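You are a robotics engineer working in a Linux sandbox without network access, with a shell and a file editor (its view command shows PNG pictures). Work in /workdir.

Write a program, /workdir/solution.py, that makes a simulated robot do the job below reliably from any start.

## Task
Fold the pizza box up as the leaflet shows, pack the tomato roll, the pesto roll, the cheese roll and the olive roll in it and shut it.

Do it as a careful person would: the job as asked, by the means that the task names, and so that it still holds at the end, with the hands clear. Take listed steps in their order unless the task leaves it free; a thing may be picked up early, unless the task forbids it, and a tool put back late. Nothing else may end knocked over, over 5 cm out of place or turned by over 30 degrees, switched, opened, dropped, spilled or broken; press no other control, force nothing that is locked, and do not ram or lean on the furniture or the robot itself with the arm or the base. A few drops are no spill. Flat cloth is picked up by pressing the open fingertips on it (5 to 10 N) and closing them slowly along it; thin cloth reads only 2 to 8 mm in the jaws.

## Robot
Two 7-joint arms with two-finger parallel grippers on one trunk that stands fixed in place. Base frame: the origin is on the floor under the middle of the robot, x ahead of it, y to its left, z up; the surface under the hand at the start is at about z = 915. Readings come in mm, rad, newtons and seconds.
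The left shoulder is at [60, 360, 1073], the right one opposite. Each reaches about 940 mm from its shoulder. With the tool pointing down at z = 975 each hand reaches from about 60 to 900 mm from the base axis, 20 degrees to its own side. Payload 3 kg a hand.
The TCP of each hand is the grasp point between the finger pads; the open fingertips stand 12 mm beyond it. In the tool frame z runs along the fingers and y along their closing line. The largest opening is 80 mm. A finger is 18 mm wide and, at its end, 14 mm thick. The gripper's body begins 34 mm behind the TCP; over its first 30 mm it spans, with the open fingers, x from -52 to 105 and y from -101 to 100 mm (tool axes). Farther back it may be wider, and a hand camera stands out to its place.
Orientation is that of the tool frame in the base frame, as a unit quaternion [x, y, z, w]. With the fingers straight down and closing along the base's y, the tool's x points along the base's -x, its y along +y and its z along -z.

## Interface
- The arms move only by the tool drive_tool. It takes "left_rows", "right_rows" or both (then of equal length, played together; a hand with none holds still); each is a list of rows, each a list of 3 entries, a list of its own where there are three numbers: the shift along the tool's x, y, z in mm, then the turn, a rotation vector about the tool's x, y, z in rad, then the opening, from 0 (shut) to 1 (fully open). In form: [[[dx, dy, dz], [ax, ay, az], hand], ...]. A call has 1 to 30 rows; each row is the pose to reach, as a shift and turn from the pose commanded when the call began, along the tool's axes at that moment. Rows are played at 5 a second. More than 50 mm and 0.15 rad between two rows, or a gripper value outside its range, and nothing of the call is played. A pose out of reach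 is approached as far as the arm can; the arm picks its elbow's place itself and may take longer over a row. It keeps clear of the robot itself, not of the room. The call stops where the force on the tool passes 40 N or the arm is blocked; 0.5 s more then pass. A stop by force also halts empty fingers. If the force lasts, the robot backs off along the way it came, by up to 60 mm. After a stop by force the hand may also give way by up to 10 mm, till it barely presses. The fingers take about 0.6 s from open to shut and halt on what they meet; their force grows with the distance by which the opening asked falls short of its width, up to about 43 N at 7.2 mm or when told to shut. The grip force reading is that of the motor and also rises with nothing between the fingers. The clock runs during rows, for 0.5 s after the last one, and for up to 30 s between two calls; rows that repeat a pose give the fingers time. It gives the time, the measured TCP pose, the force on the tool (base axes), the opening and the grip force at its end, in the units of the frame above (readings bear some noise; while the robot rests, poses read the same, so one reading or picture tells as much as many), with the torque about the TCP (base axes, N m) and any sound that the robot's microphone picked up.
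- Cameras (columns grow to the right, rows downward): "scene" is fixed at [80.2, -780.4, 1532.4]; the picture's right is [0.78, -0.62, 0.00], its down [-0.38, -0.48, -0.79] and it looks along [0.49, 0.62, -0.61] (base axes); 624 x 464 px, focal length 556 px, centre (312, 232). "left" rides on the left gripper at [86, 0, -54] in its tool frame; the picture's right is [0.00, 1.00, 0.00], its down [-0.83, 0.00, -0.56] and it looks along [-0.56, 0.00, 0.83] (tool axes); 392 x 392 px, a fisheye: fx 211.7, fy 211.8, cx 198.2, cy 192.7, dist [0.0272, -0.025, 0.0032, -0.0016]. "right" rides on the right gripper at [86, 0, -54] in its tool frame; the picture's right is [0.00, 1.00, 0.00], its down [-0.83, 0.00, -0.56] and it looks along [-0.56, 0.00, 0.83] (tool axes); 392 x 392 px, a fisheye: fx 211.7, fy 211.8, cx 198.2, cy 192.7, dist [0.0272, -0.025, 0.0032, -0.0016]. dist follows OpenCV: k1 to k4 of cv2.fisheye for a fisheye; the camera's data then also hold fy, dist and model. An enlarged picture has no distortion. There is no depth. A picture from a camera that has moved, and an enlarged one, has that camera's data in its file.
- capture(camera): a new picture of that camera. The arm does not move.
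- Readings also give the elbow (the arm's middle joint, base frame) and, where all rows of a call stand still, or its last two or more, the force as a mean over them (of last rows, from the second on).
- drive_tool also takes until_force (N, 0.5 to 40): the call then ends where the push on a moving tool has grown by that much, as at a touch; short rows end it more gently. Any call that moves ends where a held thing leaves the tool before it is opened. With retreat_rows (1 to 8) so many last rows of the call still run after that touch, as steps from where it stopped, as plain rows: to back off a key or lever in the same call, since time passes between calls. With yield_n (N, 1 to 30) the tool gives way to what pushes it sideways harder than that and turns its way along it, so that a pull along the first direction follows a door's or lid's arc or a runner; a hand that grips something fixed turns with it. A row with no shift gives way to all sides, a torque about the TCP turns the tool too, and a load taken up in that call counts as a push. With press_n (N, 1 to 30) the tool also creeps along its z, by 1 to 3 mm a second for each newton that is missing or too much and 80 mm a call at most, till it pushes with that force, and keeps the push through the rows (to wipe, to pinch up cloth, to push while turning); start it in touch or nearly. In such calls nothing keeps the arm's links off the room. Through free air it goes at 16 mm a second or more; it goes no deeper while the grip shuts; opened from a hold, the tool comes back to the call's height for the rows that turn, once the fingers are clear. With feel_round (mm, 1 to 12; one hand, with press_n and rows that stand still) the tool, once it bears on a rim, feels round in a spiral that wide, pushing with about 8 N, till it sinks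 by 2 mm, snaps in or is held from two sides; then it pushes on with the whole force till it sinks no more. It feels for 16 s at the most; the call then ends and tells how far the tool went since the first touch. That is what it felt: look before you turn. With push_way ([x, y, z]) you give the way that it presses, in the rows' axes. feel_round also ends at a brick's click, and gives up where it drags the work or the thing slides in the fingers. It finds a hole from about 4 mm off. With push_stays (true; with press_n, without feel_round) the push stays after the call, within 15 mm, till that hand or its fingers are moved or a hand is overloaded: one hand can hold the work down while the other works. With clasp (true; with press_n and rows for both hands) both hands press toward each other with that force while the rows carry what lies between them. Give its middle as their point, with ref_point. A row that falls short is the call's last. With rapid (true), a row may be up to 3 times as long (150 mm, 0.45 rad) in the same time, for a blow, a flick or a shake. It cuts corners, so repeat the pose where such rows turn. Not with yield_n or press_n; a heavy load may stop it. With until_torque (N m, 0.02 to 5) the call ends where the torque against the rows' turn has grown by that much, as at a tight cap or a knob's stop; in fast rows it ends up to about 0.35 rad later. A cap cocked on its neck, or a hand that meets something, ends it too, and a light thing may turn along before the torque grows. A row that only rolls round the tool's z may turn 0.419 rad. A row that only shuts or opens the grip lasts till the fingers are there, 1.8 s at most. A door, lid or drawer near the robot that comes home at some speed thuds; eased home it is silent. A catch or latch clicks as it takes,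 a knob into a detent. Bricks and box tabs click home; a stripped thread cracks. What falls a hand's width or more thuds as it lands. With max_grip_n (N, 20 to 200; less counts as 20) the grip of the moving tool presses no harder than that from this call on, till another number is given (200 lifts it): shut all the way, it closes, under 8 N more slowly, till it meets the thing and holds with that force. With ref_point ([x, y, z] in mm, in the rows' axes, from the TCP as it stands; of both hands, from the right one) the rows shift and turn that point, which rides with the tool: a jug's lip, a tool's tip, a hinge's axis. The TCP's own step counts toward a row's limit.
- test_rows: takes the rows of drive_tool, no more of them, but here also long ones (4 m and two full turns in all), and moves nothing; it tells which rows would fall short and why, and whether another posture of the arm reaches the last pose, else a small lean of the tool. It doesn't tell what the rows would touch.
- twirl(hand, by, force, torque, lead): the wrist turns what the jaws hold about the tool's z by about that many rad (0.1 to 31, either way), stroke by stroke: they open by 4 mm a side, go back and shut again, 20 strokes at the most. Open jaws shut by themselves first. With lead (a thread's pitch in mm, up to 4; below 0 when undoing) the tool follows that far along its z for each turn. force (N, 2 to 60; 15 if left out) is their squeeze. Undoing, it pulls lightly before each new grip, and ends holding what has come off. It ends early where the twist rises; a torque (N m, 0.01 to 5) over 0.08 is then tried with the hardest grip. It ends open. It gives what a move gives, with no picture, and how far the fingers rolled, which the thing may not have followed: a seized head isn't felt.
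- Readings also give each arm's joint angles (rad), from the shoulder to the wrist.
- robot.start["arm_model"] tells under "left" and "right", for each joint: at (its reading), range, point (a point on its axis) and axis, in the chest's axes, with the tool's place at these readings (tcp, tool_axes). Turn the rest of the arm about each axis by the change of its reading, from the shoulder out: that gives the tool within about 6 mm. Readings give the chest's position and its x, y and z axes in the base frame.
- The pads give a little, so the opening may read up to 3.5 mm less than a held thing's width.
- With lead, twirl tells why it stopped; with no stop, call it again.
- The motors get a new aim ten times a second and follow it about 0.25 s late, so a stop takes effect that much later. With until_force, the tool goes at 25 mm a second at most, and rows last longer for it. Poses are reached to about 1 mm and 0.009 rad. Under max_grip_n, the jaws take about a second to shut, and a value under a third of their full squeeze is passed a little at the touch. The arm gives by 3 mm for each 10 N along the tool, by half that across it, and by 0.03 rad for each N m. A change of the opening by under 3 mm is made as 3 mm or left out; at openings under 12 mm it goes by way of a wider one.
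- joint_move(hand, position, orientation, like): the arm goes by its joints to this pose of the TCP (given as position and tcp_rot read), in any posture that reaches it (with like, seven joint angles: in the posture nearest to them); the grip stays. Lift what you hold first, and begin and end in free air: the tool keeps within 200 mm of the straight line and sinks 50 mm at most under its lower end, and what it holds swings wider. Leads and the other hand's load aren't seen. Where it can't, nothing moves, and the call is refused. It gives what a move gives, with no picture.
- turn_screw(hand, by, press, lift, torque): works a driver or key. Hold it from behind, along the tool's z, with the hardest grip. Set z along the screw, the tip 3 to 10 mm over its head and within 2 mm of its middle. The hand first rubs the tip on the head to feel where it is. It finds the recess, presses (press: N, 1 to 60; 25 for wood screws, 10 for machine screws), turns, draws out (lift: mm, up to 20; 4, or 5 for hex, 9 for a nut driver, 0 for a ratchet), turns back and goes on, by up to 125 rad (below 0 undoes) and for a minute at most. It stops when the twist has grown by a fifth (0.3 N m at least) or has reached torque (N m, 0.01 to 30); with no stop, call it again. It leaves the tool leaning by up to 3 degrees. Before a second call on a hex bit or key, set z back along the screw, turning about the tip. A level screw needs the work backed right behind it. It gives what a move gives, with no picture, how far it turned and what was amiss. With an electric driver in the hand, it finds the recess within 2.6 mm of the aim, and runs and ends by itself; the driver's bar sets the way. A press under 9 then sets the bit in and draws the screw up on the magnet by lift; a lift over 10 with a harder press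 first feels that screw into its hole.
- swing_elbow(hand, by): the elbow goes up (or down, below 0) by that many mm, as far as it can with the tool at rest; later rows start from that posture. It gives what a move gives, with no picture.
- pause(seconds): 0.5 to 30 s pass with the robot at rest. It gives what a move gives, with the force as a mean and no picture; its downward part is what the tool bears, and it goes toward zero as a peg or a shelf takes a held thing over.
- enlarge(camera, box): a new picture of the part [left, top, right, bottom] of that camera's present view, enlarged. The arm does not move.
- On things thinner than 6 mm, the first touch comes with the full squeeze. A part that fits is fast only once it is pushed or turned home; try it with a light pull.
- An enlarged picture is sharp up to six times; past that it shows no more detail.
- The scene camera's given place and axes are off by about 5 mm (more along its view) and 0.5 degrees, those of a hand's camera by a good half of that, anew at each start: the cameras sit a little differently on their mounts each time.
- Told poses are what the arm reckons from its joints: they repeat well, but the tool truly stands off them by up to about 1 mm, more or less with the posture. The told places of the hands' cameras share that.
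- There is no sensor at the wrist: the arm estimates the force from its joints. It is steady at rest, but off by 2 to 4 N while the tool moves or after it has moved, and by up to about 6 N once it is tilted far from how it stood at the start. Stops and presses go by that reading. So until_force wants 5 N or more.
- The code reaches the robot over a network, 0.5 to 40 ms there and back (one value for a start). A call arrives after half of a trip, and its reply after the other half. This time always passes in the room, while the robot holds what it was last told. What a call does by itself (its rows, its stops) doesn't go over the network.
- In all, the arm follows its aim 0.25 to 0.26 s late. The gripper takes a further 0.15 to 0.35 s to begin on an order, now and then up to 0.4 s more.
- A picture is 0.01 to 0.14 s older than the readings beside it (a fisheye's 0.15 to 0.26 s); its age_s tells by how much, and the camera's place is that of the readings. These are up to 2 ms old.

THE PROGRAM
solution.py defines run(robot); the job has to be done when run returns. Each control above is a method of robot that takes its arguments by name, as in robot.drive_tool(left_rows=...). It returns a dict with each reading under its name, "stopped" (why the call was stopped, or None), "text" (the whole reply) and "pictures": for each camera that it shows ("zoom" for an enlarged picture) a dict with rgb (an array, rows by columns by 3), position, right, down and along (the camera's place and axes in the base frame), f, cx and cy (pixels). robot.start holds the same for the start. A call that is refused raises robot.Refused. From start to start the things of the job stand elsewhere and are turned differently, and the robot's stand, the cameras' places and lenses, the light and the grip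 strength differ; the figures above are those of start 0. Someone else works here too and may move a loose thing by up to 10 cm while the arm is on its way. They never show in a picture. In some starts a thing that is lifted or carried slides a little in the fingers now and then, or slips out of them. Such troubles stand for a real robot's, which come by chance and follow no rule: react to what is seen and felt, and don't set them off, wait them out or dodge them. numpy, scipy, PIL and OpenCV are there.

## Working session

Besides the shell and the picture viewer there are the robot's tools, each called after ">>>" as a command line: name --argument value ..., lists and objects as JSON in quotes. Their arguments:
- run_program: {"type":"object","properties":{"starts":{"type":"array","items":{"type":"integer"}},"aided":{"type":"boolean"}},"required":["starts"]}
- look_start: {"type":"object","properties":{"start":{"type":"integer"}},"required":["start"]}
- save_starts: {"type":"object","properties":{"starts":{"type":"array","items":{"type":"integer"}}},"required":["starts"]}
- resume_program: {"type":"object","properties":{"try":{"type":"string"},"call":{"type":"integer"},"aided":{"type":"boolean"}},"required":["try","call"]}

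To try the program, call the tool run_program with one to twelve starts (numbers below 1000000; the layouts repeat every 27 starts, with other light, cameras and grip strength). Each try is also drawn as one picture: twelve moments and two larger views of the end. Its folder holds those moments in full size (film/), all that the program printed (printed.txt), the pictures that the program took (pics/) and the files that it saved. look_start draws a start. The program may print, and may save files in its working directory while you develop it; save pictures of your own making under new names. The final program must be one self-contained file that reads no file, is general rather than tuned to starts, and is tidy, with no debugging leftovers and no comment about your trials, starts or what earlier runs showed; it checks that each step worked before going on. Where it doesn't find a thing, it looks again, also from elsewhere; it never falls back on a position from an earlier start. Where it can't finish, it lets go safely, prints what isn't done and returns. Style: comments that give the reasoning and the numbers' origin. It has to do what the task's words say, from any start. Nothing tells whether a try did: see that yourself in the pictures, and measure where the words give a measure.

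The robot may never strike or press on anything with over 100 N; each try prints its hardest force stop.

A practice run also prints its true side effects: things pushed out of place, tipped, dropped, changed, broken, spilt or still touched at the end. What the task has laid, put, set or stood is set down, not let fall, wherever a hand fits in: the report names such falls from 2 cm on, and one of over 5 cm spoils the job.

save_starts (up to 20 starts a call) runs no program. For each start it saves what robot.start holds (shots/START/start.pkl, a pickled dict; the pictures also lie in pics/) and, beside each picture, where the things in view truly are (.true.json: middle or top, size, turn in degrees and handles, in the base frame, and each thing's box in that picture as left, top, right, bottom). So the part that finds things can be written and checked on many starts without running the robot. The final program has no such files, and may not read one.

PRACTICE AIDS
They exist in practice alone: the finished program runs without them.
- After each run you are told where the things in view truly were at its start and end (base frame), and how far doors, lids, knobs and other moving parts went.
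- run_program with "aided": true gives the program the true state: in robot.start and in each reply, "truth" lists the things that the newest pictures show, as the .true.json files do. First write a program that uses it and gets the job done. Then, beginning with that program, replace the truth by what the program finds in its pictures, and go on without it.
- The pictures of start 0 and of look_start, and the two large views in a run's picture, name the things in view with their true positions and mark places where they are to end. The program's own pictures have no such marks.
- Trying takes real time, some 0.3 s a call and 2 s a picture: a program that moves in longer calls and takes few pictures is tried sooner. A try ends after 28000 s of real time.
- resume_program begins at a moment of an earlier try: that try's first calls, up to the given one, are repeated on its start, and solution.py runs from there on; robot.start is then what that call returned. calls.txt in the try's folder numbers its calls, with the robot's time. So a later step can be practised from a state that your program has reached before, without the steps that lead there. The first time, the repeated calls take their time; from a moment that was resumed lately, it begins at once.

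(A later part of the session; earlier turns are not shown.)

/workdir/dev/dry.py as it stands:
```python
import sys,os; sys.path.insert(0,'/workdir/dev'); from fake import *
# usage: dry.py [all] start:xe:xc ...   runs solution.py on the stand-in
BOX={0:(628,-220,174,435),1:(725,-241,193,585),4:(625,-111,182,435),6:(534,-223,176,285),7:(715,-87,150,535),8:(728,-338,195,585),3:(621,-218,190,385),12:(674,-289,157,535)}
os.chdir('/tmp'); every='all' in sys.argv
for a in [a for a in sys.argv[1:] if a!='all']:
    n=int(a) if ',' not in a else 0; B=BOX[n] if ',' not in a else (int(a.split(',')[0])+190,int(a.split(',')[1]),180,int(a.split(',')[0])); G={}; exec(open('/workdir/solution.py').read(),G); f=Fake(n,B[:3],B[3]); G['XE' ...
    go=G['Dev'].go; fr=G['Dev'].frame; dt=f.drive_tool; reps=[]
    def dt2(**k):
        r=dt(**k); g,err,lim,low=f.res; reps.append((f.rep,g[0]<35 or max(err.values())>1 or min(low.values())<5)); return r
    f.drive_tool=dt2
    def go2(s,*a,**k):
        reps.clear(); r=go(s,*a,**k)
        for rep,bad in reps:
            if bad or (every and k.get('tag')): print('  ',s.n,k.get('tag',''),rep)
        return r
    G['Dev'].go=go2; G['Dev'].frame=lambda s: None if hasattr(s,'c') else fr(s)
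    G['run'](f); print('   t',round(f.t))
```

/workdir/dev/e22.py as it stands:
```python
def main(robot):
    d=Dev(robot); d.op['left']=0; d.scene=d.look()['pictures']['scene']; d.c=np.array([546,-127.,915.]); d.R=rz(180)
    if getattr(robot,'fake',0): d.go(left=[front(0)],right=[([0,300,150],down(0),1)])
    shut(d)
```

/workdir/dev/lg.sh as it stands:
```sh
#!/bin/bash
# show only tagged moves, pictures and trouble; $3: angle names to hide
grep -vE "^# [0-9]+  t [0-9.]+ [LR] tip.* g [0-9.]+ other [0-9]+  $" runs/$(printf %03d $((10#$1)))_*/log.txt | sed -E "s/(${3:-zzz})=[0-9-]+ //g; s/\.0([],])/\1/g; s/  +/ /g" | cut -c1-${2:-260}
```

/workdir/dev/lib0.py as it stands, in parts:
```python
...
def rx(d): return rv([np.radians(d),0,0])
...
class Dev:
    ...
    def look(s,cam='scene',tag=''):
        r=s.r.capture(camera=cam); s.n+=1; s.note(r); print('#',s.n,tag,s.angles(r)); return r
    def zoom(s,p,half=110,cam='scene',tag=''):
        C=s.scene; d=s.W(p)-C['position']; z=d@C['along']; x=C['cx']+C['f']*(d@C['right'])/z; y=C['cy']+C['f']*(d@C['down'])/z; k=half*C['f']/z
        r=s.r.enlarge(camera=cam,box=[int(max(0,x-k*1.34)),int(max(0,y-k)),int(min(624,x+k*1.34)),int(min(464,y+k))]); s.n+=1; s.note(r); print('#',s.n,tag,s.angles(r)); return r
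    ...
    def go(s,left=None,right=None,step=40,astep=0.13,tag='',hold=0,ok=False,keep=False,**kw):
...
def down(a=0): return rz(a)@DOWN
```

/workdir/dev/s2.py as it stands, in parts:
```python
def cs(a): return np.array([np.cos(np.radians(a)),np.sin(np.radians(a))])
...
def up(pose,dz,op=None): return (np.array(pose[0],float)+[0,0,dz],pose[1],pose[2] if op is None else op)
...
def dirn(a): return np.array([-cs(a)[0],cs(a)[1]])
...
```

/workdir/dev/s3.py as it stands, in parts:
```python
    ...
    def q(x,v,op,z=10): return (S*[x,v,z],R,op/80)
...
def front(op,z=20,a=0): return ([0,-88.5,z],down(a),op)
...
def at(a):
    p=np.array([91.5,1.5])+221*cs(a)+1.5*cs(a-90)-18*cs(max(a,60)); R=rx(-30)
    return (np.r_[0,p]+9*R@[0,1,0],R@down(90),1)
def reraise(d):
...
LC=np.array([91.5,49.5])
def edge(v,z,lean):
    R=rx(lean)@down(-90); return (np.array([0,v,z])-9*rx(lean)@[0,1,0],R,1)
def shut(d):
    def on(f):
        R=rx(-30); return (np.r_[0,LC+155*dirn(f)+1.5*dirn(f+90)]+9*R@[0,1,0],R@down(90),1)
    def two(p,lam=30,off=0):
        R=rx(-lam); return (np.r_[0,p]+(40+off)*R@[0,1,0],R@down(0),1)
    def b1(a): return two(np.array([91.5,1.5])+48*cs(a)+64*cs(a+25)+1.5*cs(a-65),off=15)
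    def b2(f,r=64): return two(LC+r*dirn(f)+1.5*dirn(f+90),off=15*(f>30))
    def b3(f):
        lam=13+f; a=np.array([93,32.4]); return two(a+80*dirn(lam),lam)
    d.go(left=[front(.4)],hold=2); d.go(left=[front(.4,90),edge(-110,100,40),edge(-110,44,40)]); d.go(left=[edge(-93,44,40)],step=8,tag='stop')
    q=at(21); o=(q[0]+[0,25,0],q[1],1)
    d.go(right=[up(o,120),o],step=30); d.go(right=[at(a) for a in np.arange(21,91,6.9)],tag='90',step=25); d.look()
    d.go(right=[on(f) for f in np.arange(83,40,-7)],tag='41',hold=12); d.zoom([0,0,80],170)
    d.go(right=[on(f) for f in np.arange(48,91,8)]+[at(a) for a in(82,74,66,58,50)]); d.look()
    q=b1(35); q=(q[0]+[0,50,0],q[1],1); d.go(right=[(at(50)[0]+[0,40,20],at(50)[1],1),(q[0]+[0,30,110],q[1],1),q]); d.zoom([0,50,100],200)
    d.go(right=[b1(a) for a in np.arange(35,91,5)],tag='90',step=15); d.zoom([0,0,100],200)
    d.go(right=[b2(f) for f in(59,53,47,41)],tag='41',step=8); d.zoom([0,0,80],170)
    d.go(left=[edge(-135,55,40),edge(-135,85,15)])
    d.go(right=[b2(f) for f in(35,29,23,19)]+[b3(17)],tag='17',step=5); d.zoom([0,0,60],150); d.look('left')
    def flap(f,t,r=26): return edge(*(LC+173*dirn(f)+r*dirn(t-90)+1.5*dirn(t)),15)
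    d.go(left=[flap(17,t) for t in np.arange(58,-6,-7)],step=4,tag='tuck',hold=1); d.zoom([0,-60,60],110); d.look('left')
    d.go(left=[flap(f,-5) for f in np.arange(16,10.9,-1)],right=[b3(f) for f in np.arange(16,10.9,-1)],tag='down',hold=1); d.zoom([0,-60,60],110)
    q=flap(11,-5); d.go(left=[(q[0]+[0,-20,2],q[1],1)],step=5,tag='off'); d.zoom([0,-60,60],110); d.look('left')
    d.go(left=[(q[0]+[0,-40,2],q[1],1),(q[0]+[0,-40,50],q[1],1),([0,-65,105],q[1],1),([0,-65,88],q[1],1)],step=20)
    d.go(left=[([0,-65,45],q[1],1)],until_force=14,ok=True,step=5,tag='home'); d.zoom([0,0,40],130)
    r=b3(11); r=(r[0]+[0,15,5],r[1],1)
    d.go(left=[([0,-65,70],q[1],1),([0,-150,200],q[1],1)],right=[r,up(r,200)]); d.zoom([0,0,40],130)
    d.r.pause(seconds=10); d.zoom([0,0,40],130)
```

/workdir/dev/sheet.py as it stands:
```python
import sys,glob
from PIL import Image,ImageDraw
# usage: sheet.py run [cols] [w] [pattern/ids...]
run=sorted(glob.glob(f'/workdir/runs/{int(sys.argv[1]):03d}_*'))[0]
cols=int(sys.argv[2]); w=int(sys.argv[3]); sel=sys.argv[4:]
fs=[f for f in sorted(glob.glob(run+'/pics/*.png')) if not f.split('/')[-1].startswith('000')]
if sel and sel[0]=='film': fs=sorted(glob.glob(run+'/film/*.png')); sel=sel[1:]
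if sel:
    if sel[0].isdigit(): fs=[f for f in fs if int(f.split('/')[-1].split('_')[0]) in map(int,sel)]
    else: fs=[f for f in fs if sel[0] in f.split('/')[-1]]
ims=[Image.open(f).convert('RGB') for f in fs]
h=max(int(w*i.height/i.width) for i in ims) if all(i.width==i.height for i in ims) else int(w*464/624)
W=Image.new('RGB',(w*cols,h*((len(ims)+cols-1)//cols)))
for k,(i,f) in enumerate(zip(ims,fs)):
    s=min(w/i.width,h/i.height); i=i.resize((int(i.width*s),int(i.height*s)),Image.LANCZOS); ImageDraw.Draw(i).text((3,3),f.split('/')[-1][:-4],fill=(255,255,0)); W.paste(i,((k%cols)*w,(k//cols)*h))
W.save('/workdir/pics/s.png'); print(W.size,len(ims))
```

>>> resume_program --try "035_start0" --call 218 --aided true

```text
start 0: the program ran to its end; ended at 369 s after 29 calls; force stops 1, the hardest at 43 N; side effects: pizza box lid is still touched; pizza box flap is still touched; picture: runs/038_start0/film.png
truly, at the start (base frame, mm): pizza box middle [628.0, -220.0, 916.0], turned 174.0 degrees; tomato roll middle [637.0, 67.0, 929.0], turned -88.0 degrees; pizza box inside top [627.0, -221.0, 918.0], turned 174.0 degrees; pesto roll middle [634.0, 151.0, 929.0], turned -18.0 degrees; cheese roll middle [553.0, 64.0, 929.0], turned 52.0 degrees; olive roll middle [550.0, 147.0, 929.0], turned 122.0 degrees; pizza box right back ear middle [505.0, -322.0, 916.0], turned to 0.0 degrees (shut 90.0, open 0.0); pizza box right side middle [518.0, -207.0, 916.0], turned to 0.0 degrees (shut 90.0, open 0.0); pizza box back wall middle [615.0, -335.0, 916.0], turned to -0.0 degrees (shut 90.0, open 0.0); pizza box right lid wing middle [502.0, -437.0, 916.0], turned to 0.0 degrees (shut 90.0, open 0.0); pizza box lid middle [603.0,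 -444.0, 916.0], turned to 0.0 degrees (shut 90.0, open 0.0); pizza box right front ear middle [531.0, -91.0, 916.0], turned to -0.0 degrees (shut 90.0, open 0.0); pizza box left back ear middle [725.0, -346.0, 916.0], turned to 0.0 degrees (shut 90.0, open 0.0); pizza box front wall middle [640.0, -104.0, 916.0], turned to -0.0 degrees (shut 90.0, open 0.0); pizza box left side middle [738.0, -232.0, 916.0], turned to 0.0 degrees (shut 90.0, open 0.0); kitchen scale tare button middle [726.0, 277.0, 934.0], slid to -0.0 (shut 0.0, open 2.0)
truly, at the end (base frame, mm): pizza box middle [550.0, -102.0, 916.0], turned 179.0 degrees; tomato roll middle [637.0, 67.0, 929.0], turned -88.0 degrees; pizza box inside top [550.0, -104.0, 918.0], turned 179.0 degrees; cheese roll middle [553.0, 61.0, 929.0], turned 51.0 degrees; olive roll middle [550.0, 147.0, 929.0], turned 122.0 degrees; pizza box wall top middle [551.0, -14.0, 965.0], turned to 80.5 degrees (shut 90.0, open 0.0); pizza box back wall middle [549.0, -197.0, 940.0], turned to 82.8 degrees (shut 90.0, open 0.0); pizza box lid flap middle [551.0, -42.0, 1049.0], turned to 74.7 degrees (shut 90.0, open 0.0); pizza box inner wall middle [551.0, -17.0, 942.0], turned to 98.5 degrees (shut 90.0, open 0.0); pizza box front wall middle [551.0, -10.0, 941.0], turned to 89.5 degrees (shut 90.0, open 0.0); pizza box left back ear middle [608.0, -190.0, 940.0], turned to 93.6 degrees (shut 90.0, open 0.0); pizza box right back ear middle [489.0, -190.0, 941.0], turned to 89.0 degrees (shut 90.0, open 0.0); pizza box lid middle [550.0, -128.0, 1013.0], turned to 63.0 degrees (shut 90.0, open 0.0); pizza box right front ear middle [494.0, -13.0, 941.0], turned to 89.7 degrees (shut 90.0, open 0.0); pizza box left lid wing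 middle [631.0, -116.0, 999.0], turned to 91.5 degrees (shut 90.0, open 0.0); pizza box right lid wing middle [468.0, -114.0, 999.0], turned to 90.3 degrees (shut 90.0, open 0.0)
truly, parts that move: pizza box right back ear turns from 90 (shut) to 0 (open) degrees: 0 at the start, 0 to 101.1 on the way, 89 at the end; pizza box right side turns from 90 (shut) to 0 (open) degrees: 0 at the start, 0 to 88.8 on the way, 88.7 at the end; pizza box back wall turns from 90 (shut) to 0 (open) degrees: -0 at the start, -0 to 90.9 on the way, 82.8 at the end; pizza box right lid wing turns from 90 (shut) to 0 (open) degrees: 0 at the start, 0 to 90.3 on the way, 90.3 at the end; pizza box lid turns from 90 (shut) to 0 (open) degrees: 0 at the start, -0.8 to 63.1 on the way, 63 at the end; pizza box right front ear turns from 90 (shut) to 0 (open) degrees: -0 at the start, -0 to 89.7 on the way, 89.7 at the end; pizza box left back ear turns from 90 (shut) to 0 (open) degrees: 0 at the start, 0 to 101.3 on the way, 93.6 at the end; pizza box front wall turns from 90 (shut) to 0 (open) degrees: -0 at the start, -0 to 89.8 on the way, 89.5 at the end
```

```bash
cd /workdir && dev/lg.sh 38 250 'inner_wall|front_wall|wall_top|[LR]_front_ear|[LR]_side|[LR]_back_ear|[LR]_lid_wing'; python3 dev/sheet.py 38 4 330 zoom
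```

```text
# 1 lid_flap=56 | box [547, -127, 917] -180.0 tilt 0
# 5 stop t 334.1 L tip [ -0.1 -100.1 38.4] err [-0.1 -0.2 0.2] F [-2.3 -0.4 0.7] w 79.4 g 0.1 other 1 
# 7 90 t 342.1 R tip [ 0.3 100.4 201.3] err [ 0.3 -0.4 1.3] F [ 2. 1.1 -1.5] w 80.0 g 0.1 other 2 
# 8 lid_flap=54 lid=6 | box [546, -128, 917] 180.0 tilt 0
# 9 41 t 346.5 R tip [ 0.7 -16.8 148.8] err [ 0.7 -0.1 1. ] F [ 0.1 1.6 -0.4] w 80.0 g 0.1 other 3 
# 10 lid=47 lid_flap=54 back_wall=91 | box [546, -136, 939] 180.0 tilt 14
# 12 lid_flap=54 lid=21 | box [546, -128, 916] 180.0 tilt 0
# 14 lid=21 | box [546, -128, 916] 180.0 tilt 0
# 15 90 t 356.9 R tip [ 0.4 113.5 81.5] err [0.4 0.1 0.9] F [-0.2 2. -1.4] w 80.0 g 0.0 other 0 
# 16 back_wall=87 lid=30 | box [545, -128, 917] 180.0 tilt 0
# 17 41 t 358.2 R tip [ 0. 91.3 66.1] err [ 0. -0.4 1. ] F [ 0.5 2.4 -0.6] w 80.0 g 0.1 other 1 
# 18 back_wall=91 lid=47 | box [546, -128, 916] 180.0 tilt 0
# 20 17 t 362.8 R tip [ 0.2 58. 53.8] err [ 0.2 -0.3 1.4] F [ 0.1 1.8 -0.1] w 80.0 g 0.1 other 2 
# 21 back_wall=91 lid_flap=54 lid=58 | box [546, -97, 916] -180.0 tilt 0
# 22 back_wall=91 lid_flap=54 lid=58 | box [546, -97, 916] -180.0 tilt 0
# 23 tuck t 367.3 L tip [ -4.5 -91.4 82. ] err [ -4.5 -10.3 10. ] F [ 3.3 -33.3 15.7] w 79.7 g 1.1 other 25 
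# 24 back_wall=82 lid_flap=87 lid=63 | box [549, -98, 920] 179.0 tilt 2
# 25 back_wall=82 lid_flap=87 lid=63 | box [549, -98, 920] 179.0 tilt 2
# 26 down t 368.6 L tip [ -7.5 -95.4 76.5] err [0. 0. 0.] F [-1.5 -7.7 3.7] w 79.7 g 0.7 R tip [-3.2 69.4 57.7] err [0. 0. 0.] F [-0.1 5.4 1.3] w 79.7 g 0.0 other 9 stopped in row 4 (left hand): the force on the tool passed its limit at 43 N (the rea
# 27 back_wall=83 lid_flap=75 lid=63 | box [550, -102, 916] 179.0 tilt 0
# 28 back_wall=83 lid_flap=75 lid=63 | box [550, -102, 916] 179.0 tilt 0
# 29 back_wall=83 lid_flap=75 lid=63 | box [550, -102, 916] 179.0 tilt 0
(1320, 490) 7
```

View /workdir/pics/s.png

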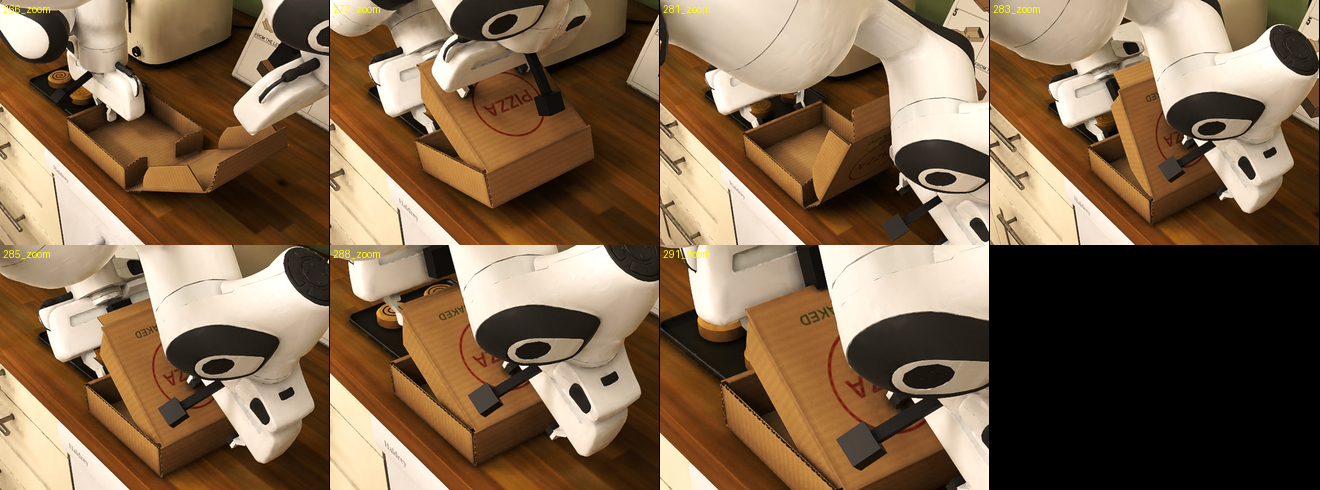

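```bash
cd /workdir
python3 - <<'E'
s=open('dev/s3.py').read()
a=s.index("    d.go(right=[up(o,120),o],step=30); d.go(right=[at(a)"); b=s.index("    def flap(f,t")
s=s[:a]+'''    def piv(psi,lam=40,p=(126,112)):
        R=rx(-lam)@down(psi); return (np.r_[0,p]+47.5*R[:,1]*-1*(1-psi/90),R,1)
    d.go(right=[up(o,120),o],step=30); d.go(right=[at(a) for a in np.arange(21,81,6.5)],tag='80',step=25); d.look()
    d.go(right=[piv(90,p=(138,170)),piv(90)],step=15); d.zoom([0,50,100],200)
    d.go(right=[piv(p) for p in(75,60,45)]); d.zoom([0,50,100],200)
    d.go(right=[piv(p) for p in(30,15,0)]); d.zoom([0,50,100],200)
    def drop(f): return two((96-69.3,51+64.8*np.tan(np.radians(f))+max(0,13*np.tan(np.radians(f))-7.5)))
    d.go(right=[b1(a) for a in np.arange(75,91,5)],tag='90',step=15); d.zoom([0,0,100],200)
    d.go(right=[b2(f,70) for f in(59,53,47,41)]+[drop(35)],tag='35',step=8); d.zoom([0,0,80],170)
    d.go(left=[edge(-135,55,40),edge(-135,85,15)])
    d.go(right=[drop(f) for f in(29,23,19)]+[b3(17)],tag='17',step=5); d.zoom([0,0,60],150); d.look('left')
'''+s[b:]
s=s.replace("([0,-65,105],q[1],1),([0,-65,88],q[1],1)],step=20)\n    d.go(left=[([0,-65,45],q[1],1)]","edge(-55,115,30),edge(-55,100,30)],step=20)\n    d.go(left=[edge(-55,52,30)]")
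s=s.replace("d.go(left=[([0,-65,70],q[1],1),([0,-150,200],q[1],1)]","d.go(left=[edge(-55,80,30),edge(-150,200,30)]")
open('dev/s3.py','w').write(s)
E
cat dev/lib0.py dev/s2.py dev/s3.py dev/e22.py > solution.py; python3 dev/dry.py 0; python3 -c "
exec(open('/workdir/dev/lib0.py').read().replace('open(\'log.txt\',\'w\')','None').replace('open(\'joints.txt\',\'w\')','None'))
import sys; sys.stdout.write(str((rx(-40)@down(0))[:,1]))"
```

```text
start 0
   t 45
[ 0.  -0.8  0.6]
```

>>> resume_program --try "035_start0" --call 218 --aided true

```text
start 0: the program ran to its end; ended at 362 s after 29 calls; force stops 1, the hardest at 42 N; side effects: pizza box lid is still touched; pizza box flap is still touched; picture: runs/039_start0/film.png
truly, at the start (base frame, mm): pizza box middle [628.0, -220.0, 916.0], turned 174.0 degrees; tomato roll middle [637.0, 67.0, 929.0], turned -88.0 degrees; pizza box inside top [627.0, -221.0, 918.0], turned 174.0 degrees; pesto roll middle [634.0, 151.0, 929.0], turned -18.0 degrees; cheese roll middle [553.0, 64.0, 929.0], turned 52.0 degrees; olive roll middle [550.0, 147.0, 929.0], turned 122.0 degrees; pizza box right back ear middle [505.0, -322.0, 916.0], turned to 0.0 degrees (shut 90.0, open 0.0); pizza box right side middle [518.0, -207.0, 916.0], turned to 0.0 degrees (shut 90.0, open 0.0); pizza box back wall middle [615.0, -335.0, 916.0], turned to -0.0 degrees (shut 90.0, open 0.0); pizza box right lid wing middle [502.0, -437.0, 916.0], turned to 0.0 degrees (shut 90.0, open 0.0); pizza box lid middle [603.0, -444.0, 916.0], turned to 0.0 degrees (shut 90.0, open 0.0); pizza box right front ear middle [531.0, -91.0, 916.0], turned to -0.0 degrees (shut 90.0, open 0.0); pizza box left back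 ear middle [725.0, -346.0, 916.0], turned to 0.0 degrees (shut 90.0, open 0.0); pizza box front wall middle [640.0, -104.0, 916.0], turned to -0.0 degrees (shut 90.0, open 0.0); pizza box left side middle [738.0, -232.0, 916.0], turned to 0.0 degrees (shut 90.0, open 0.0); kitchen scale tare button middle [726.0, 277.0, 934.0], slid to -0.0 (shut 0.0, open 2.0)
truly, at the end (base frame, mm): pizza box middle [568.0, -133.0, 917.0], turned -174.0 degrees; tomato roll middle [637.0, 67.0, 929.0], turned -88.0 degrees; cheese roll middle [553.0, 61.0, 929.0], turned 52.0 degrees; olive roll middle [550.0, 147.0, 929.0], turned 122.0 degrees; pizza box wall top middle [559.0, -45.0, 965.0], turned to 80.5 degrees (shut 90.0, open 0.0); pizza box lid flap middle [561.0, -61.0, 1033.0], turned to 80.4 degrees (shut 90.0, open 0.0); pizza box lid middle [570.0, -149.0, 1007.0], turned to 60.5 degrees (shut 90.0, open 0.0); pizza box inner wall middle [560.0, -49.0, 942.0], turned to 98.5 degrees (shut 90.0, open 0.0); pizza box front wall middle [559.0, -42.0, 941.0], turned to 89.5 degrees (shut 90.0, open 0.0); pizza box back wall middle [578.0, -224.0, 941.0], turned to 90.5 degrees (shut 90.0, open 0.0); pizza box right back ear middle [517.0, -222.0, 941.0], turned to 101.4 degrees (shut 90.0, open 0.0); pizza box right lid wing middle [487.0, -145.0, 992.0], turned to 90.3 degrees (shut 90.0, open 0.0); pizza box right side middle [482.0, -142.0, 941.0], turned to 88.7 degrees (shut 90.0, open 0.0); pizza box left back ear middle [637.0, -209.0, 940.0], turned to 101.7 degrees (shut 90.0, open 0.0); pizza box left lid wing middle [650.0, -128.0, 992.0], turned to 90.5 degrees (shut 90.0, open 0.0); pizza box left side middle [654.0, -124.0, 941.0], turned to 90.4 degrees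 (shut 90.0, open 0.0)
truly, parts that move: pizza box right back ear turns from 90 (shut) to 0 (open) degrees: 0 at the start, 0 to 101.9 on the way, 101.4 at the end; pizza box right side turns from 90 (shut) to 0 (open) degrees: 0 at the start, 0 to 88.8 on the way, 88.7 at the end; pizza box back wall turns from 90 (shut) to 0 (open) degrees: -0 at the start, -0 to 91 on the way, 90.5 at the end; pizza box right lid wing turns from 90 (shut) to 0 (open) degrees: 0 at the start, 0 to 90.3 on the way, 90.3 at the end; pizza box lid turns from 90 (shut) to 0 (open) degrees: 0 at the start, -0.8 to 61.3 on the way, 60.5 at the end; pizza box right front ear turns from 90 (shut) to 0 (open) degrees: -0 at the start, -0 to 89.6 on the way, 89.6 at the end; pizza box left back ear turns from 90 (shut) to 0 (open) degrees: 0 at the start, 0 to 101.9 on the way, 101.7 at the end; pizza box front wall turns from 90 (shut) to 0 (open) degrees: -0 at the start, -0 to 89.8 on the way, 89.5 at the end
```

```bash
cd /workdir && dev/lg.sh 39 250 'inner_wall|front_wall|wall_top|[LR]_front_ear|[LR]_side|[LR]_back_ear|[LR]_lid_wing'; python3 dev/sheet.py 39 4 330 zoom
```

```text
# 1 lid_flap=56 | box [547, -127, 917] -180.0 tilt 0
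# 5 stop t 333.9 L tip [ 0.2 -100. 38.1] err [ 0.1 -0.1 -0.1] F [-0.8 -0.3 1.2] w 79.4 g 0.1 other 1 
# 7 80 t 341.8 R tip [ 0.4 137.7 197.4] err [ 0.4 -0.1 1.1] F [ 1.8 0.7 -1.3] w 80.0 g 0.0 other 3 
# 8 lid_flap=54 lid=5 | box [546, -128, 916] 180.0 tilt 0
# 10 lid=6 back_wall=77 lid_flap=56 | box [546, -128, 916] 180.0 tilt 0
# 12 lid=6 back_wall=88 | box [568, -137, 921] -169.0 tilt 3
# 14 lid=6 back_wall=85 | box [578, -137, 917] -165.0 tilt 0
# 15 90 t 349.9 R tip [ 0.6 112.8 81.2] err [ 0.6 -0.6 0.6] F [0.9 1.6 0.2] w 80.0 g 0.1 other 2 
# 16 back_wall=91 lid=39 | box [578, -136, 916] -165.0 tilt 0
# 17 35 t 352.2 R tip [ 0.7 60.8 78.8] err [ 0.7 -0.5 0.8] F [ 1.6 2.4 -0.7] w 80.0 g 0.0 other 2 
# 18 lid=57 back_wall=91 lid_flap=56 | box [567, -133, 916] -172.0 tilt 0
# 20 17 t 356.1 R tip [-1.2 62. 70.3] err [-1.1 3.3 18.1] F [ 8. 4.8 38. ] w 78.4 g 0.0 other 2 
# 21 lid=61 back_wall=91 lid_flap=56 | box [567, -131, 916] -173.0 tilt 0
# 22 lid=61 back_wall=91 lid_flap=56 | box [567, -131, 916] -173.0 tilt 0
# 23 tuck t 360.6 L tip [ 0.2 -84.8 70.1] err [ 0.1 -2.9 -1.6] F [-2.7 -6. -2.6] w 79.7 g 1.2 other 39 
# 24 lid_flap=90 lid=60 back_wall=91 | box [568, -130, 916] -173.0 tilt 0
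# 25 lid_flap=90 lid=60 back_wall=91 | box [568, -130, 916] -173.0 tilt 0
# 26 down t 361.6 L tip [ -0.9 -85.1 67.6] err [0. 0. 0.] F [-1.2 -2.8 -0.1] w 79.4 g 0.1 R tip [-3.7 63.5 71.9] err [0. 0. 0.] F [0.4 1.2 4.2] w 80.0 g 0.0 other 3 stopped in row 2 (right hand): the force on the tool passed its limit at 42 N (the re
# 27 lid_flap=80 lid=60 back_wall=91 | box [569, -133, 916] -174.0 tilt 0
# 28 lid_flap=80 lid=60 back_wall=90 | box [569, -133, 917] -174.0 tilt 0
# 29 lid_flap=80 lid=60 back_wall=90 | box [568, -133, 917] -174.0 tilt 0
(1320, 490) 8
```

View /workdir/pics/s.png

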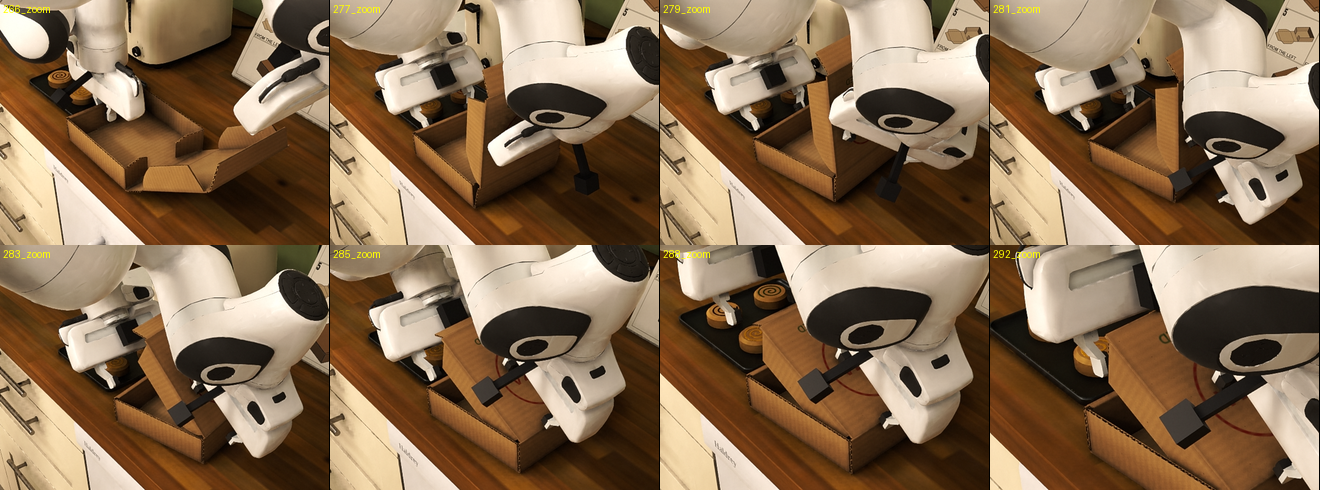

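```bash
cd /workdir
python3 - <<'E'
s=open('dev/s3.py').read()
a=s.index("    d.go(right=[piv(90,p=(138,170))"); b=s.index("    def drop(f)")
s=s[:a]+'''    def low(p): return piv(90,p=p+9*cs(-40))
    def l1(a): return low(np.array([91.5,1.5])+118*cs(a)+1.5*cs(a-90))
    def l2(f): return low(LC+70*dirn(f)+1.5*dirn(f+90))
    d.go(right=[piv(90,p=(138,170)),l1(80),l1(90)],step=15); d.zoom([0,50,100],200)
    d.go(right=[l2(f) for f in np.arange(83,37,-7.5)],step=10,hold=12,tag='prefold'); d.zoom([0,50,100],200)
    q=l1(70); d.go(right=[l2(f) for f in np.arange(45,91,15)]+[q,(q[0]+[0,110,0],q[1],1)],step=20); d.zoom([0,50,100],200)
    q=b1(45); d.go(right=[(q[0]+[0,70,0],q[1],1),q]); d.zoom([0,50,100],200)
'''+s[b:]
s=s.replace("b1(a) for a in np.arange(75,91,5)","b1(a) for a in np.arange(45,91,7.5)")
open('dev/s3.py','w').write(s)
E
cat dev/lib0.py dev/s2.py dev/s3.py dev/e22.py > solution.py; python3 dev/dry.py 0
```

```text
start 0
   t 52
```

>>> resume_program --try "035_start0" --call 218 --aided true

```text
start 0: the program ran to its end; ended at 389 s after 39 calls; force stops 0; side effects: none; picture: runs/040_start0/film.png
truly, at the start (base frame, mm): pizza box middle [628.0, -220.0, 916.0], turned 174.0 degrees; tomato roll middle [637.0, 67.0, 929.0], turned -88.0 degrees; pizza box inside top [627.0, -221.0, 918.0], turned 174.0 degrees; pesto roll middle [634.0, 151.0, 929.0], turned -18.0 degrees; cheese roll middle [553.0, 64.0, 929.0], turned 52.0 degrees; olive roll middle [550.0, 147.0, 929.0], turned 122.0 degrees; pizza box right back ear middle [505.0, -322.0, 916.0], turned to 0.0 degrees (shut 90.0, open 0.0); pizza box right side middle [518.0, -207.0, 916.0], turned to 0.0 degrees (shut 90.0, open 0.0); pizza box back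 wall middle [615.0, -335.0, 916.0], turned to -0.0 degrees (shut 90.0, open 0.0); pizza box right lid wing middle [502.0, -437.0, 916.0], turned to 0.0 degrees (shut 90.0, open 0.0); pizza box lid middle [603.0, -444.0, 916.0], turned to 0.0 degrees (shut 90.0, open 0.0); pizza box right front ear middle [531.0, -91.0, 916.0], turned to -0.0 degrees (shut 90.0, open 0.0); pizza box left back ear middle [725.0, -346.0, 916.0], turned to 0.0 degrees (shut 90.0, open 0.0); pizza box front wall middle [640.0, -104.0, 916.0], turned to -0.0 degrees (shut 90.0, open 0.0); pizza box left side middle [738.0, -232.0, 916.0], turned to 0.0 degrees (shut 90.0, open 0.0); kitchen scale tare button middle [726.0, 277.0, 934.0], slid to -0.0 (shut 0.0, open 2.0)
truly, at the end (base frame, mm): pizza box middle [550.0, -102.0, 916.0], turned -178.0 degrees; tomato roll middle [637.0, 67.0, 929.0], turned -88.0 degrees; pesto roll middle [634.0, 151.0, 929.0], turned -18.0 degrees; cheese roll middle [553.0, 62.0, 929.0], turned 52.0 degrees; olive roll middle [550.0, 147.0, 929.0], turned 122.0 degrees; pizza box lid flap middle [553.0, -182.0, 1140.0], turned to 25.5 degrees (shut 90.0, open 0.0); pizza box lid middle [554.0, -209.0, 1039.0], turned to 48.7 degrees (shut 90.0, open 0.0); pizza box right lid wing middle [471.0, -193.0, 1039.0], turned to 90.3 degrees (shut 90.0, open 0.0); pizza box wall top middle [546.0, -13.0, 965.0], turned to 80.7 degrees (shut 90.0, open 0.0); pizza box left lid wing middle [635.0, -186.0, 1039.0], turned to 90.5 degrees (shut 90.0, open 0.0); pizza box front wall middle [546.0, -10.0, 941.0], turned to 89.5 degrees (shut 90.0, open 0.0); pizza box inner wall middle [546.0, -17.0, 942.0], turned to 98.3 degrees (shut 90.0, open 0.0); small baking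 tin middle [593.0, 107.0, 920.0], turned -88.0 degrees; pizza box left side middle [636.0, -98.0, 941.0], turned to 90.3 degrees (shut 90.0, open 0.0); pizza box right side middle [463.0, -105.0, 941.0], turned to 88.7 degrees (shut 90.0, open 0.0); pizza box back wall middle [554.0, -209.0, 935.0], turned to 51.2 degrees (shut 90.0, open 0.0)
truly, parts that move: pizza box right back ear turns from 90 (shut) to 0 (open) degrees: 0 at the start, 0 to 101.1 on the way, 100.8 at the end; pizza box right side turns from 90 (shut) to 0 (open) degrees: 0 at the start, 0 to 88.8 on the way, 88.7 at the end; pizza box back wall turns from 90 (shut) to 0 (open) degrees: -0 at the start, -0 to 90.9 on the way, 51.2 at the end; pizza box right lid wing turns from 90 (shut) to 0 (open) degrees: 0 at the start, 0 to 90.3 on the way, 90.3 at the end; pizza box lid turns from 90 (shut) to 0 (open) degrees: 0 at the start, -0.8 to 88.8 on the way, 48.7 at the end; pizza box right front ear turns from 90 (shut) to 0 (open) degrees: -0 at the start, -0 to 89.7 on the way, 89.6 at the end; pizza box left back ear turns from 90 (shut) to 0 (open) degrees: 0 at the start, 0 to 101.3 on the way, 101.3 at the end; pizza box front wall turns from 90 (shut) to 0 (open) degrees: -0 at the start, -0 to 89.8 on the way, 89.5 at the end
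```

```bash
cd /workdir && dev/lg.sh 40 250 'inner_wall|front_wall|wall_top|[LR]_front_ear|[LR]_side|[LR]_back_ear|[LR]_lid_wing'; python3 dev/sheet.py 40 5 264 zoom
```

```text
# 1 lid_flap=56 | box [547, -127, 917] -180.0 tilt 0
# 5 stop t 333.9 L tip [ 0. -99.8 38.5] err [-0. 0.1 0.3] F [-1.7 -0.2 0.4] w 79.4 g 0.0 other 1 
# 7 80 t 341.8 R tip [ 0.1 137.6 197.5] err [ 0.1 -0.2 1.2] F [ 2. 0.6 -1.6] w 80.0 g 0.1 other 3 
# 8 lid_flap=55 lid=5 | box [546, -128, 917] -180.0 tilt 0
# 10 lid=9 back_wall=85 lid_flap=57 | box [547, -128, 917] -180.0 tilt 0
# 11 prefold t 348.4 R tip [ 0.8 44.2 89.2] err [0.8 0.1 1.2] F [1.4 1.7 1.1] w 80.0 g 0.0 other 1 
# 12 lid=51 back_wall=91 | box [546, -128, 916] 180.0 tilt 0
# 14 lid=24 lid_flap=57 | box [547, -128, 916] 180.0 tilt 0
# 16 lid=27 back_wall=56 | box [547, -128, 916] 180.0 tilt 0
# 17 90 t 357.2 R tip [ 0.3 113.1 81. ] err [ 0.3 -0.3 0.4] F [1.4 1.3 0.1] w 80.0 g 0.1 other 1 
# 18 back_wall=86 lid=33 | box [546, -128, 917] 180.0 tilt 0
# 19 35 t 359.5 R tip [-0. 61.6 79.1] err [-0. 0.3 1.1] F [ 1.1 2. -1.6] w 80.0 g 0.2 other 2 
# 20 lid=55 back_wall=91 lid_flap=56 | box [547, -129, 920] 180.0 tilt 2
# 22 17 t 363.4 R tip [ 0.6 58.2 53.7] err [ 0.6 -0.2 1.3] F [1.7 1.2 1.8] w 80.0 g 0.0 other 1 
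# 23 back_wall=91 lid_flap=56 lid=68 | box [546, -117, 916] 180.0 tilt 0
# 24 back_wall=91 lid_flap=56 lid=68 | box [546, -117, 916] 180.0 tilt 0
# 25 tuck t 367.9 L tip [ 0. -81.8 71.4] err [ 0. -0. -0.3] F [-2.9 -4. -0.7] w 79.4 g 0.1 other 4 
# 26 lid_flap=120 back_wall=91 lid=66 | box [546, -117, 916] 180.0 tilt 0
# 27 lid_flap=120 back_wall=91 lid=66 | box [546, -117, 916] 180.0 tilt 0
# 28 down t 369.9 L tip [ 0. -86.3 53.8] err [ 0. -0.2 -0.3] F [-2.2 -1.3 0.4] w 79.4 g 0.2 R tip [-0.1 57.3 52.2] err [-0.1 1. 3.5] F [1.4 3. 3.2] w 80.0 g 0.0 other 3 
# 29 lid_flap=119 back_wall=91 lid=72 | box [547, -116, 916] 180.0 tilt 0
# 30 off t 371.4 L tip [ 0.1 -106.1 56.2] err [0.1 0. 0.1] F [-1.7 1.4 -0.6] w 79.4 g 0.0 other 2 
# 31 lid_flap=93 back_wall=90 lid=73 | box [547, -115, 916] 180.0 tilt 0
# 32 lid_flap=93 back_wall=90 lid=73 | box [547, -115, 916] 180.0 tilt 0
# 34 home t 376.3 L tip [ -0.5 -62.5 60.8] err [0. 0. 0.] F [-1.8 1.2 3.3] w 79.4 g 0.2 other 1 stopped in row 10 (left hand): the force on the tool changed by as much as was asked; the 
# 35 back_wall=89 lid_flap=14 lid=89 | box [547, -116, 916] 180.0 tilt 0
# 37 lid_flap=26 lid=49 | box [550, -102, 916] -178.0 tilt 0
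# 38 lid_flap=26 lid=49 | box [550, -102, 916] -178.0 tilt 0
(1320, 588) 14
```

View /workdir/pics/s.png

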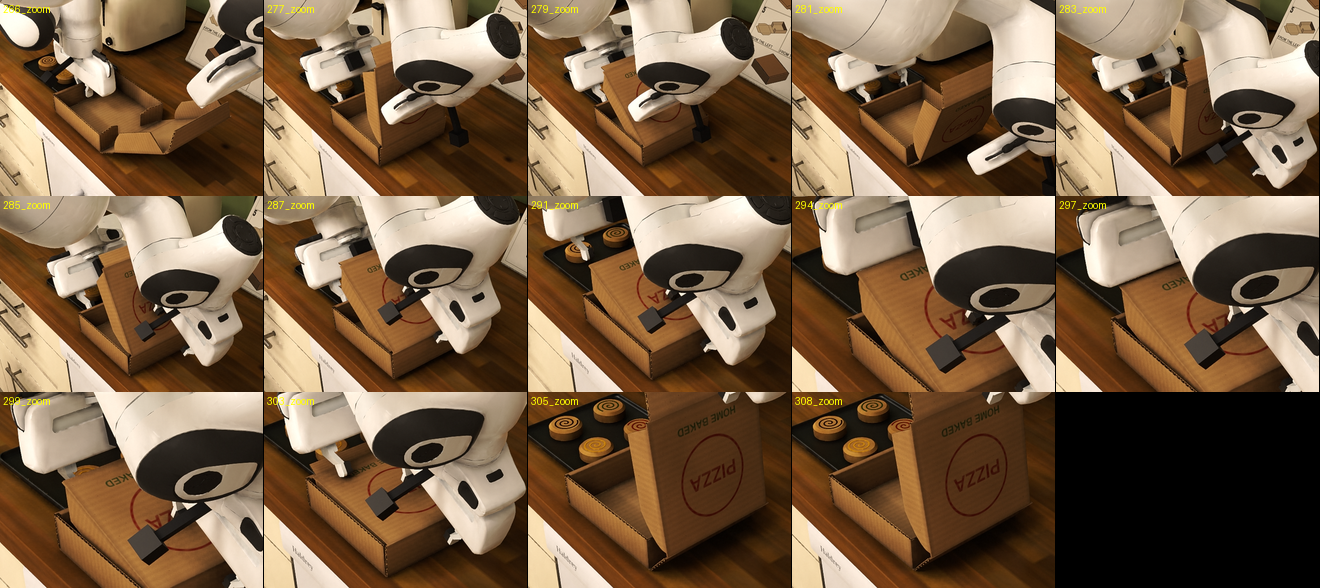

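```bash
cd /workdir
python3 - <<'E'
s=open('dev/s3.py').read()
s=s.replace("R=rx(lean)@down(-90); return","R=rx(lean)@down(-270); return")
s=s.replace("d.go(left=[front(.4,90),edge(-110,100,40),edge(-110,44,40)]); d.go(left=[edge(-93,44,40)],step=8,tag='stop')",
"d.go(left=[front(.4,90),(np.array([0,-130,130.]),rx(30)@down(45),1),edge(-115,100,60),edge(-110,46,60)]); d.go(left=[edge(-93,46,60)],step=8,tag='stop')")
s=s.replace("    d.go(left=[edge(-135,55,40),edge(-135,85,15)])\n","")
a=s.index("    def flap(f,t")
s=s[:a]+'''    def flap(f,t,r=15): return edge(*(LC+173*dirn(f)+r*dirn(t-90)+1.5*dirn(t)),45)
    d.go(left=[edge(-118,48,60),edge(-118,95,50),edge(-98,100,45)],step=25); d.look('left')
    d.go(left=[flap(17,t) for t in np.arange(58,-6,-7)],step=3,tag='tuck',hold=1); d.zoom([0,-60,60],110); d.look('left')
    d.go(left=[flap(f,-5) for f in np.arange(16,10.4,-.9)],right=[b3(f) for f in np.arange(16,10.4,-.9)],tag='down',hold=1); d.zoom([0,-60,60],110); d.look('left')
    q=flap(10.6,-5); d.go(left=[(q[0]+[0,-20,2],q[1],1)],step=5,tag='off'); d.zoom([0,-60,60],110); d.look('left')
    d.go(left=[edge(-100,112,45),edge(-55,112,45),edge(-55,102,45)],step=20)
    d.go(left=[edge(-55,55,45)],until_force=14,ok=True,step=5,tag='home'); d.zoom([0,0,40],130); d.r.pause(seconds=4); d.look()
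    r=b3(11); r=(r[0]+[0,15,5],r[1],1)
    d.go(left=[edge(-55,85,45),edge(-150,200,45)],right=[r,up(r,200)]); d.zoom([0,0,40],130)
    d.r.pause(seconds=10); d.zoom([0,0,40],130)
'''
s=s.replace("down(-270)","down(90)")
open('dev/s3.py','w').write(s)
E
cat dev/lib0.py dev/s2.py dev/s3.py dev/e22.py > solution.py; python3 dev/dry.py 0
```

```text
start 0
   36 home gap 22 L8R8 l: lim 0.75 j7 low 73
   t 52
```

```bash
cd /workdir && sed -i 's/edge(-100,112,45),edge(-55,112,45),edge(-55,102,45)\]/edge(-105,115,55),edge(-62,115,55),edge(-62,104,55)]/; s/edge(-55,55,45)/edge(-62,58,55)/; s/edge(-55,85,45),edge(-150,200,45)/edge(-62,90,55),edge(-150,200,55)/' dev/s3.py; cat dev/lib0.py dev/s2.py dev/s3.py dev/e22.py > solution.py; python3 dev/dry.py all 0
```

```text
start 0
   5 stop gap 302 L8R8 l: lim 0.86 j4 low 24
   7 80 gap 233 L8R8 r: lim 0.77 j4 low 95
   11 prefold gap 140 L8R8 r: lim 0.70 j4 low 117
   17 90 gap 156 L8R8 r: lim 0.68 j4 low 64
   19 35 gap 104 L8R8 r: lim 0.68 j4 low 66
   21 17 gap 98 L8R8 r: lim 0.68 j4 low 49
   26 tuck gap 60 L8R8 l: lim 0.80 j7 low 103
   29 down gap 48 L8R8 l: lim 0.81 j7 low 85 r: lim 0.68 j4 low 50
   32 off gap 52 L8R8 l: lim 0.86 j7 low 85
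   36 home gap 47 L8R8 l: lim 0.94 j4 low 50
   t 52
```

>>> resume_program --try "035_start0" --call 218 --aided true

```text
start 0: the program ran to its end; ended at 392 s after 43 calls; force stops 0; side effects: none; picture: runs/041_start0/film.png
truly, at the start (base frame, mm): pizza box middle [628.0, -220.0, 916.0], turned 174.0 degrees; tomato roll middle [637.0, 67.0, 929.0], turned -88.0 degrees; pizza box inside top [627.0, -221.0, 918.0], turned 174.0 degrees; pesto roll middle [634.0, 151.0, 929.0], turned -18.0 degrees; cheese roll middle [553.0, 64.0, 929.0], turned 52.0 degrees; olive roll middle [550.0, 147.0, 929.0], turned 122.0 degrees; pizza box right back ear middle [505.0, -322.0, 916.0], turned to 0.0 degrees (shut 90.0, open 0.0); pizza box right side middle [518.0, -207.0, 916.0], turned to 0.0 degrees (shut 90.0, open 0.0); pizza box back wall middle [615.0, -335.0, 916.0], turned to -0.0 degrees (shut 90.0, open 0.0); pizza box right lid wing middle [502.0, -437.0, 916.0], turned to 0.0 degrees (shut 90.0, open 0.0); pizza box lid middle [603.0, -444.0, 916.0], turned to 0.0 degrees (shut 90.0, open 0.0); pizza box right front ear middle [531.0, -91.0, 916.0], turned to -0.0 degrees (shut 90.0, open 0.0); pizza box left back ear middle [725.0, -346.0, 916.0], turned to 0.0 degrees (shut 90.0, open 0.0); pizza box front wall middle [640.0, -104.0, 916.0], turned to -0.0 degrees (shut 90.0, open 0.0); pizza box left side middle [738.0, -232.0, 916.0], turned to 0.0 degrees (shut 90.0, open 0.0); kitchen scale tare button middle [726.0, 277.0, 934.0], slid to -0.0 (shut 0.0, open 2.0)
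truly, at the end (base frame, mm): pizza box middle [546.0, -124.0, 916.0], turned 179.0 degrees; tomato roll middle [637.0, 67.0, 929.0], turned -88.0 degrees; pizza box inside top [546.0, -126.0, 918.0], turned 179.0 degrees; pesto roll middle [634.0, 151.0, 929.0], turned -18.0 degrees; cheese roll middle [553.0, 59.0, 929.0], turned 52.0 degrees; olive roll middle [550.0, 148.0, 929.0], turned 122.0 degrees; pizza box wall top middle [547.0, -36.0, 965.0], turned to 80.8 degrees (shut 90.0, open 0.0); pizza box front wall middle [547.0, -33.0, 941.0], turned to 89.5 degrees (shut 90.0, open 0.0); pizza box inner wall middle [547.0, -40.0, 942.0], turned to 98.4 degrees (shut 90.0, open 0.0); pizza box lid flap middle [547.0, -44.0, 938.0], turned to 84.9 degrees (shut 90.0, open 0.0); small baking tin middle [593.0, 107.0, 920.0], turned -88.0 degrees; pizza box lid middle [546.0, -131.0, 961.0], turned to 94.6 degrees (shut 90.0, open 0.0); pizza box back wall middle [545.0, -217.0, 941.0], turned to 87.5 degrees (shut 90.0, open 0.0); pizza box right back ear middle [485.0, -212.0, 941.0], turned to 89.9 degrees (shut 90.0, open 0.0); toaster browning dial middle [727.0, 110.0, 953.0], turned to 100.0 degrees (shut 0.0, open 250.0); pizza box right side middle [459.0, -123.0, 941.0], turned to 89.6 degrees (shut 90.0, open 0.0)
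truly, parts that move: pizza box right back ear turns from 90 (shut) to 0 (open) degrees: 0 at the start, 0 to 101.1 on the way, 89.9 at the end; pizza box right side turns from 90 (shut) to 0 (open) degrees: 0 at the start, 0 to 89.6 on the way, 89.6 at the end; pizza box back wall turns from 90 (shut) to 0 (open) degrees: -0 at the start, -0 to 90.9 on the way, 87.5 at the end; pizza box right lid wing turns from 90 (shut) to 0 (open) degrees: 0 at the start, 0 to 90.3 on the way, 90 at the end; pizza box lid turns from 90 (shut) to 0 (open) degrees: 0 at the start, -0.8 to 94.6 on the way, 94.6 at the end; pizza box right front ear turns from 90 (shut) to 0 (open) degrees: -0 at the start, -0 to 89.7 on the way, 89.7 at the end; pizza box left back ear turns from 90 (shut) to 0 (open) degrees: 0 at the start, 0 to 101.3 on the way, 101.3 at the end; pizza box front wall turns from 90 (shut) to 0 (open) degrees: -0 at the start, -0 to 89.8 on the way, 89.5 at the end
```

```bash
cd /workdir && dev/lg.sh 41 250 'inner_wall|front_wall|wall_top|[LR]_front_ear|[LR]_side|[LR]_back_ear|[LR]_lid_wing' | tail -22; ls runs/041*/pics | tail -16 | tr '\n' ' '; python3 dev/sheet.py 41 5 264 $(ls runs/041*/pics | grep png | grep -E "zoom|left" | tail -40 | cut -d_ -f1 | sort -u | tail -15)
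```

```text
# 17 90 t 357.7 R tip [ 0.3 112.6 81.5] err [ 0.3 -0.8 0.9] F [ 1. 2.1 -0.9] w 80.0 g 0.0 other 3 
# 18 back_wall=86 lid=32 | box [545, -128, 917] 180.0 tilt 0
# 19 35 t 360.0 R tip [ 0.4 61. 79. ] err [ 0.4 -0.3 1. ] F [ 1.3 2.3 -2.5] w 80.0 g 0.0 other 2 
# 20 lid=55 back_wall=91 lid_flap=56 | box [545, -129, 920] 180.0 tilt 2
# 21 17 t 362.1 R tip [ 0.3 58.4 53.6] err [0.3 0. 1.2] F [0.7 2.3 0.9] w 80.0 g 0.0 other 3 
# 22 back_wall=91 lid_flap=56 lid=71 | box [545, -128, 916] 180.0 tilt 0
# 23 back_wall=91 lid_flap=56 lid=71 | box [545, -128, 916] 180.0 tilt 0
# 25 lid_flap=56 back_wall=91 lid=71 | box [545, -126, 916] 180.0 tilt 0
# 26 tuck t 367.2 L tip [ -0.5 -82.6 79.2] err [-0.6 -2.1 0.5] F [-0.4 -5.6 1.8] w 79.7 g 0.1 other 5 
# 27 lid_flap=96 back_wall=86 lid=76 | box [546, -126, 916] 179.0 tilt 0
# 28 lid_flap=96 back_wall=86 lid=76 | box [546, -126, 916] 179.0 tilt 0
# 29 down t 369.4 L tip [ 0. -86.3 60.5] err [-0.1 -1.2 0.5] F [-1.1 -2.8 2.8] w 79.4 g 0.1 R tip [ 0.4 57.2 49.8] err [0.4 0.9 1.4] F [0.2 3.9 1.5] w 80.0 g 0.0 other 4 
# 30 lid_flap=94 back_wall=87 lid=82 | box [546, -126, 916] 179.0 tilt 0
# 31 lid_flap=94 back_wall=87 lid=82 | box [546, -126, 916] 179.0 tilt 0
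# 32 off t 370.9 L tip [ 0.3 -105.3 61.8] err [ 0.2 -0.2 -0.2] F [-2. 2.3 -0.1] w 79.4 g 0.0 other 1 
# 33 lid_flap=91 back_wall=87 lid=82 | box [546, -124, 916] 179.0 tilt 0
# 34 lid_flap=91 back_wall=87 lid=82 | box [546, -124, 916] 179.0 tilt 0
# 36 home t 375.4 L tip [ 0.1 -67. 52.6] err [0.1 0.1 1.9] F [-0.4 1.7 7. ] w 79.4 g 0.0 other 1 
# 37 lid_flap=85 back_wall=88 lid=95 | box [546, -124, 916] 179.0 tilt 0
# 38 lid_flap=85 back_wall=88 lid=95 | box [546, -124, 916] 179.0 tilt 0
# 40 lid_flap=85 lid=95 back_wall=88 | box [546, -124, 916] 179.0 tilt 0
# 41 lid_flap=85 lid=95 back_wall=88 | box [546, -124, 916] 179.0 tilt 0
298_zoom.json 298_zoom.png 299_left.json 299_left.png 301_zoom.json 301_zoom.png 302_left.json 302_left.png 305_zoom.json 305_zoom.png 307_scene.json 307_scene.png 309_zoom.json 309_zoom.png 311_zoom.json 311_zoom.png (1320, 588) 15
```

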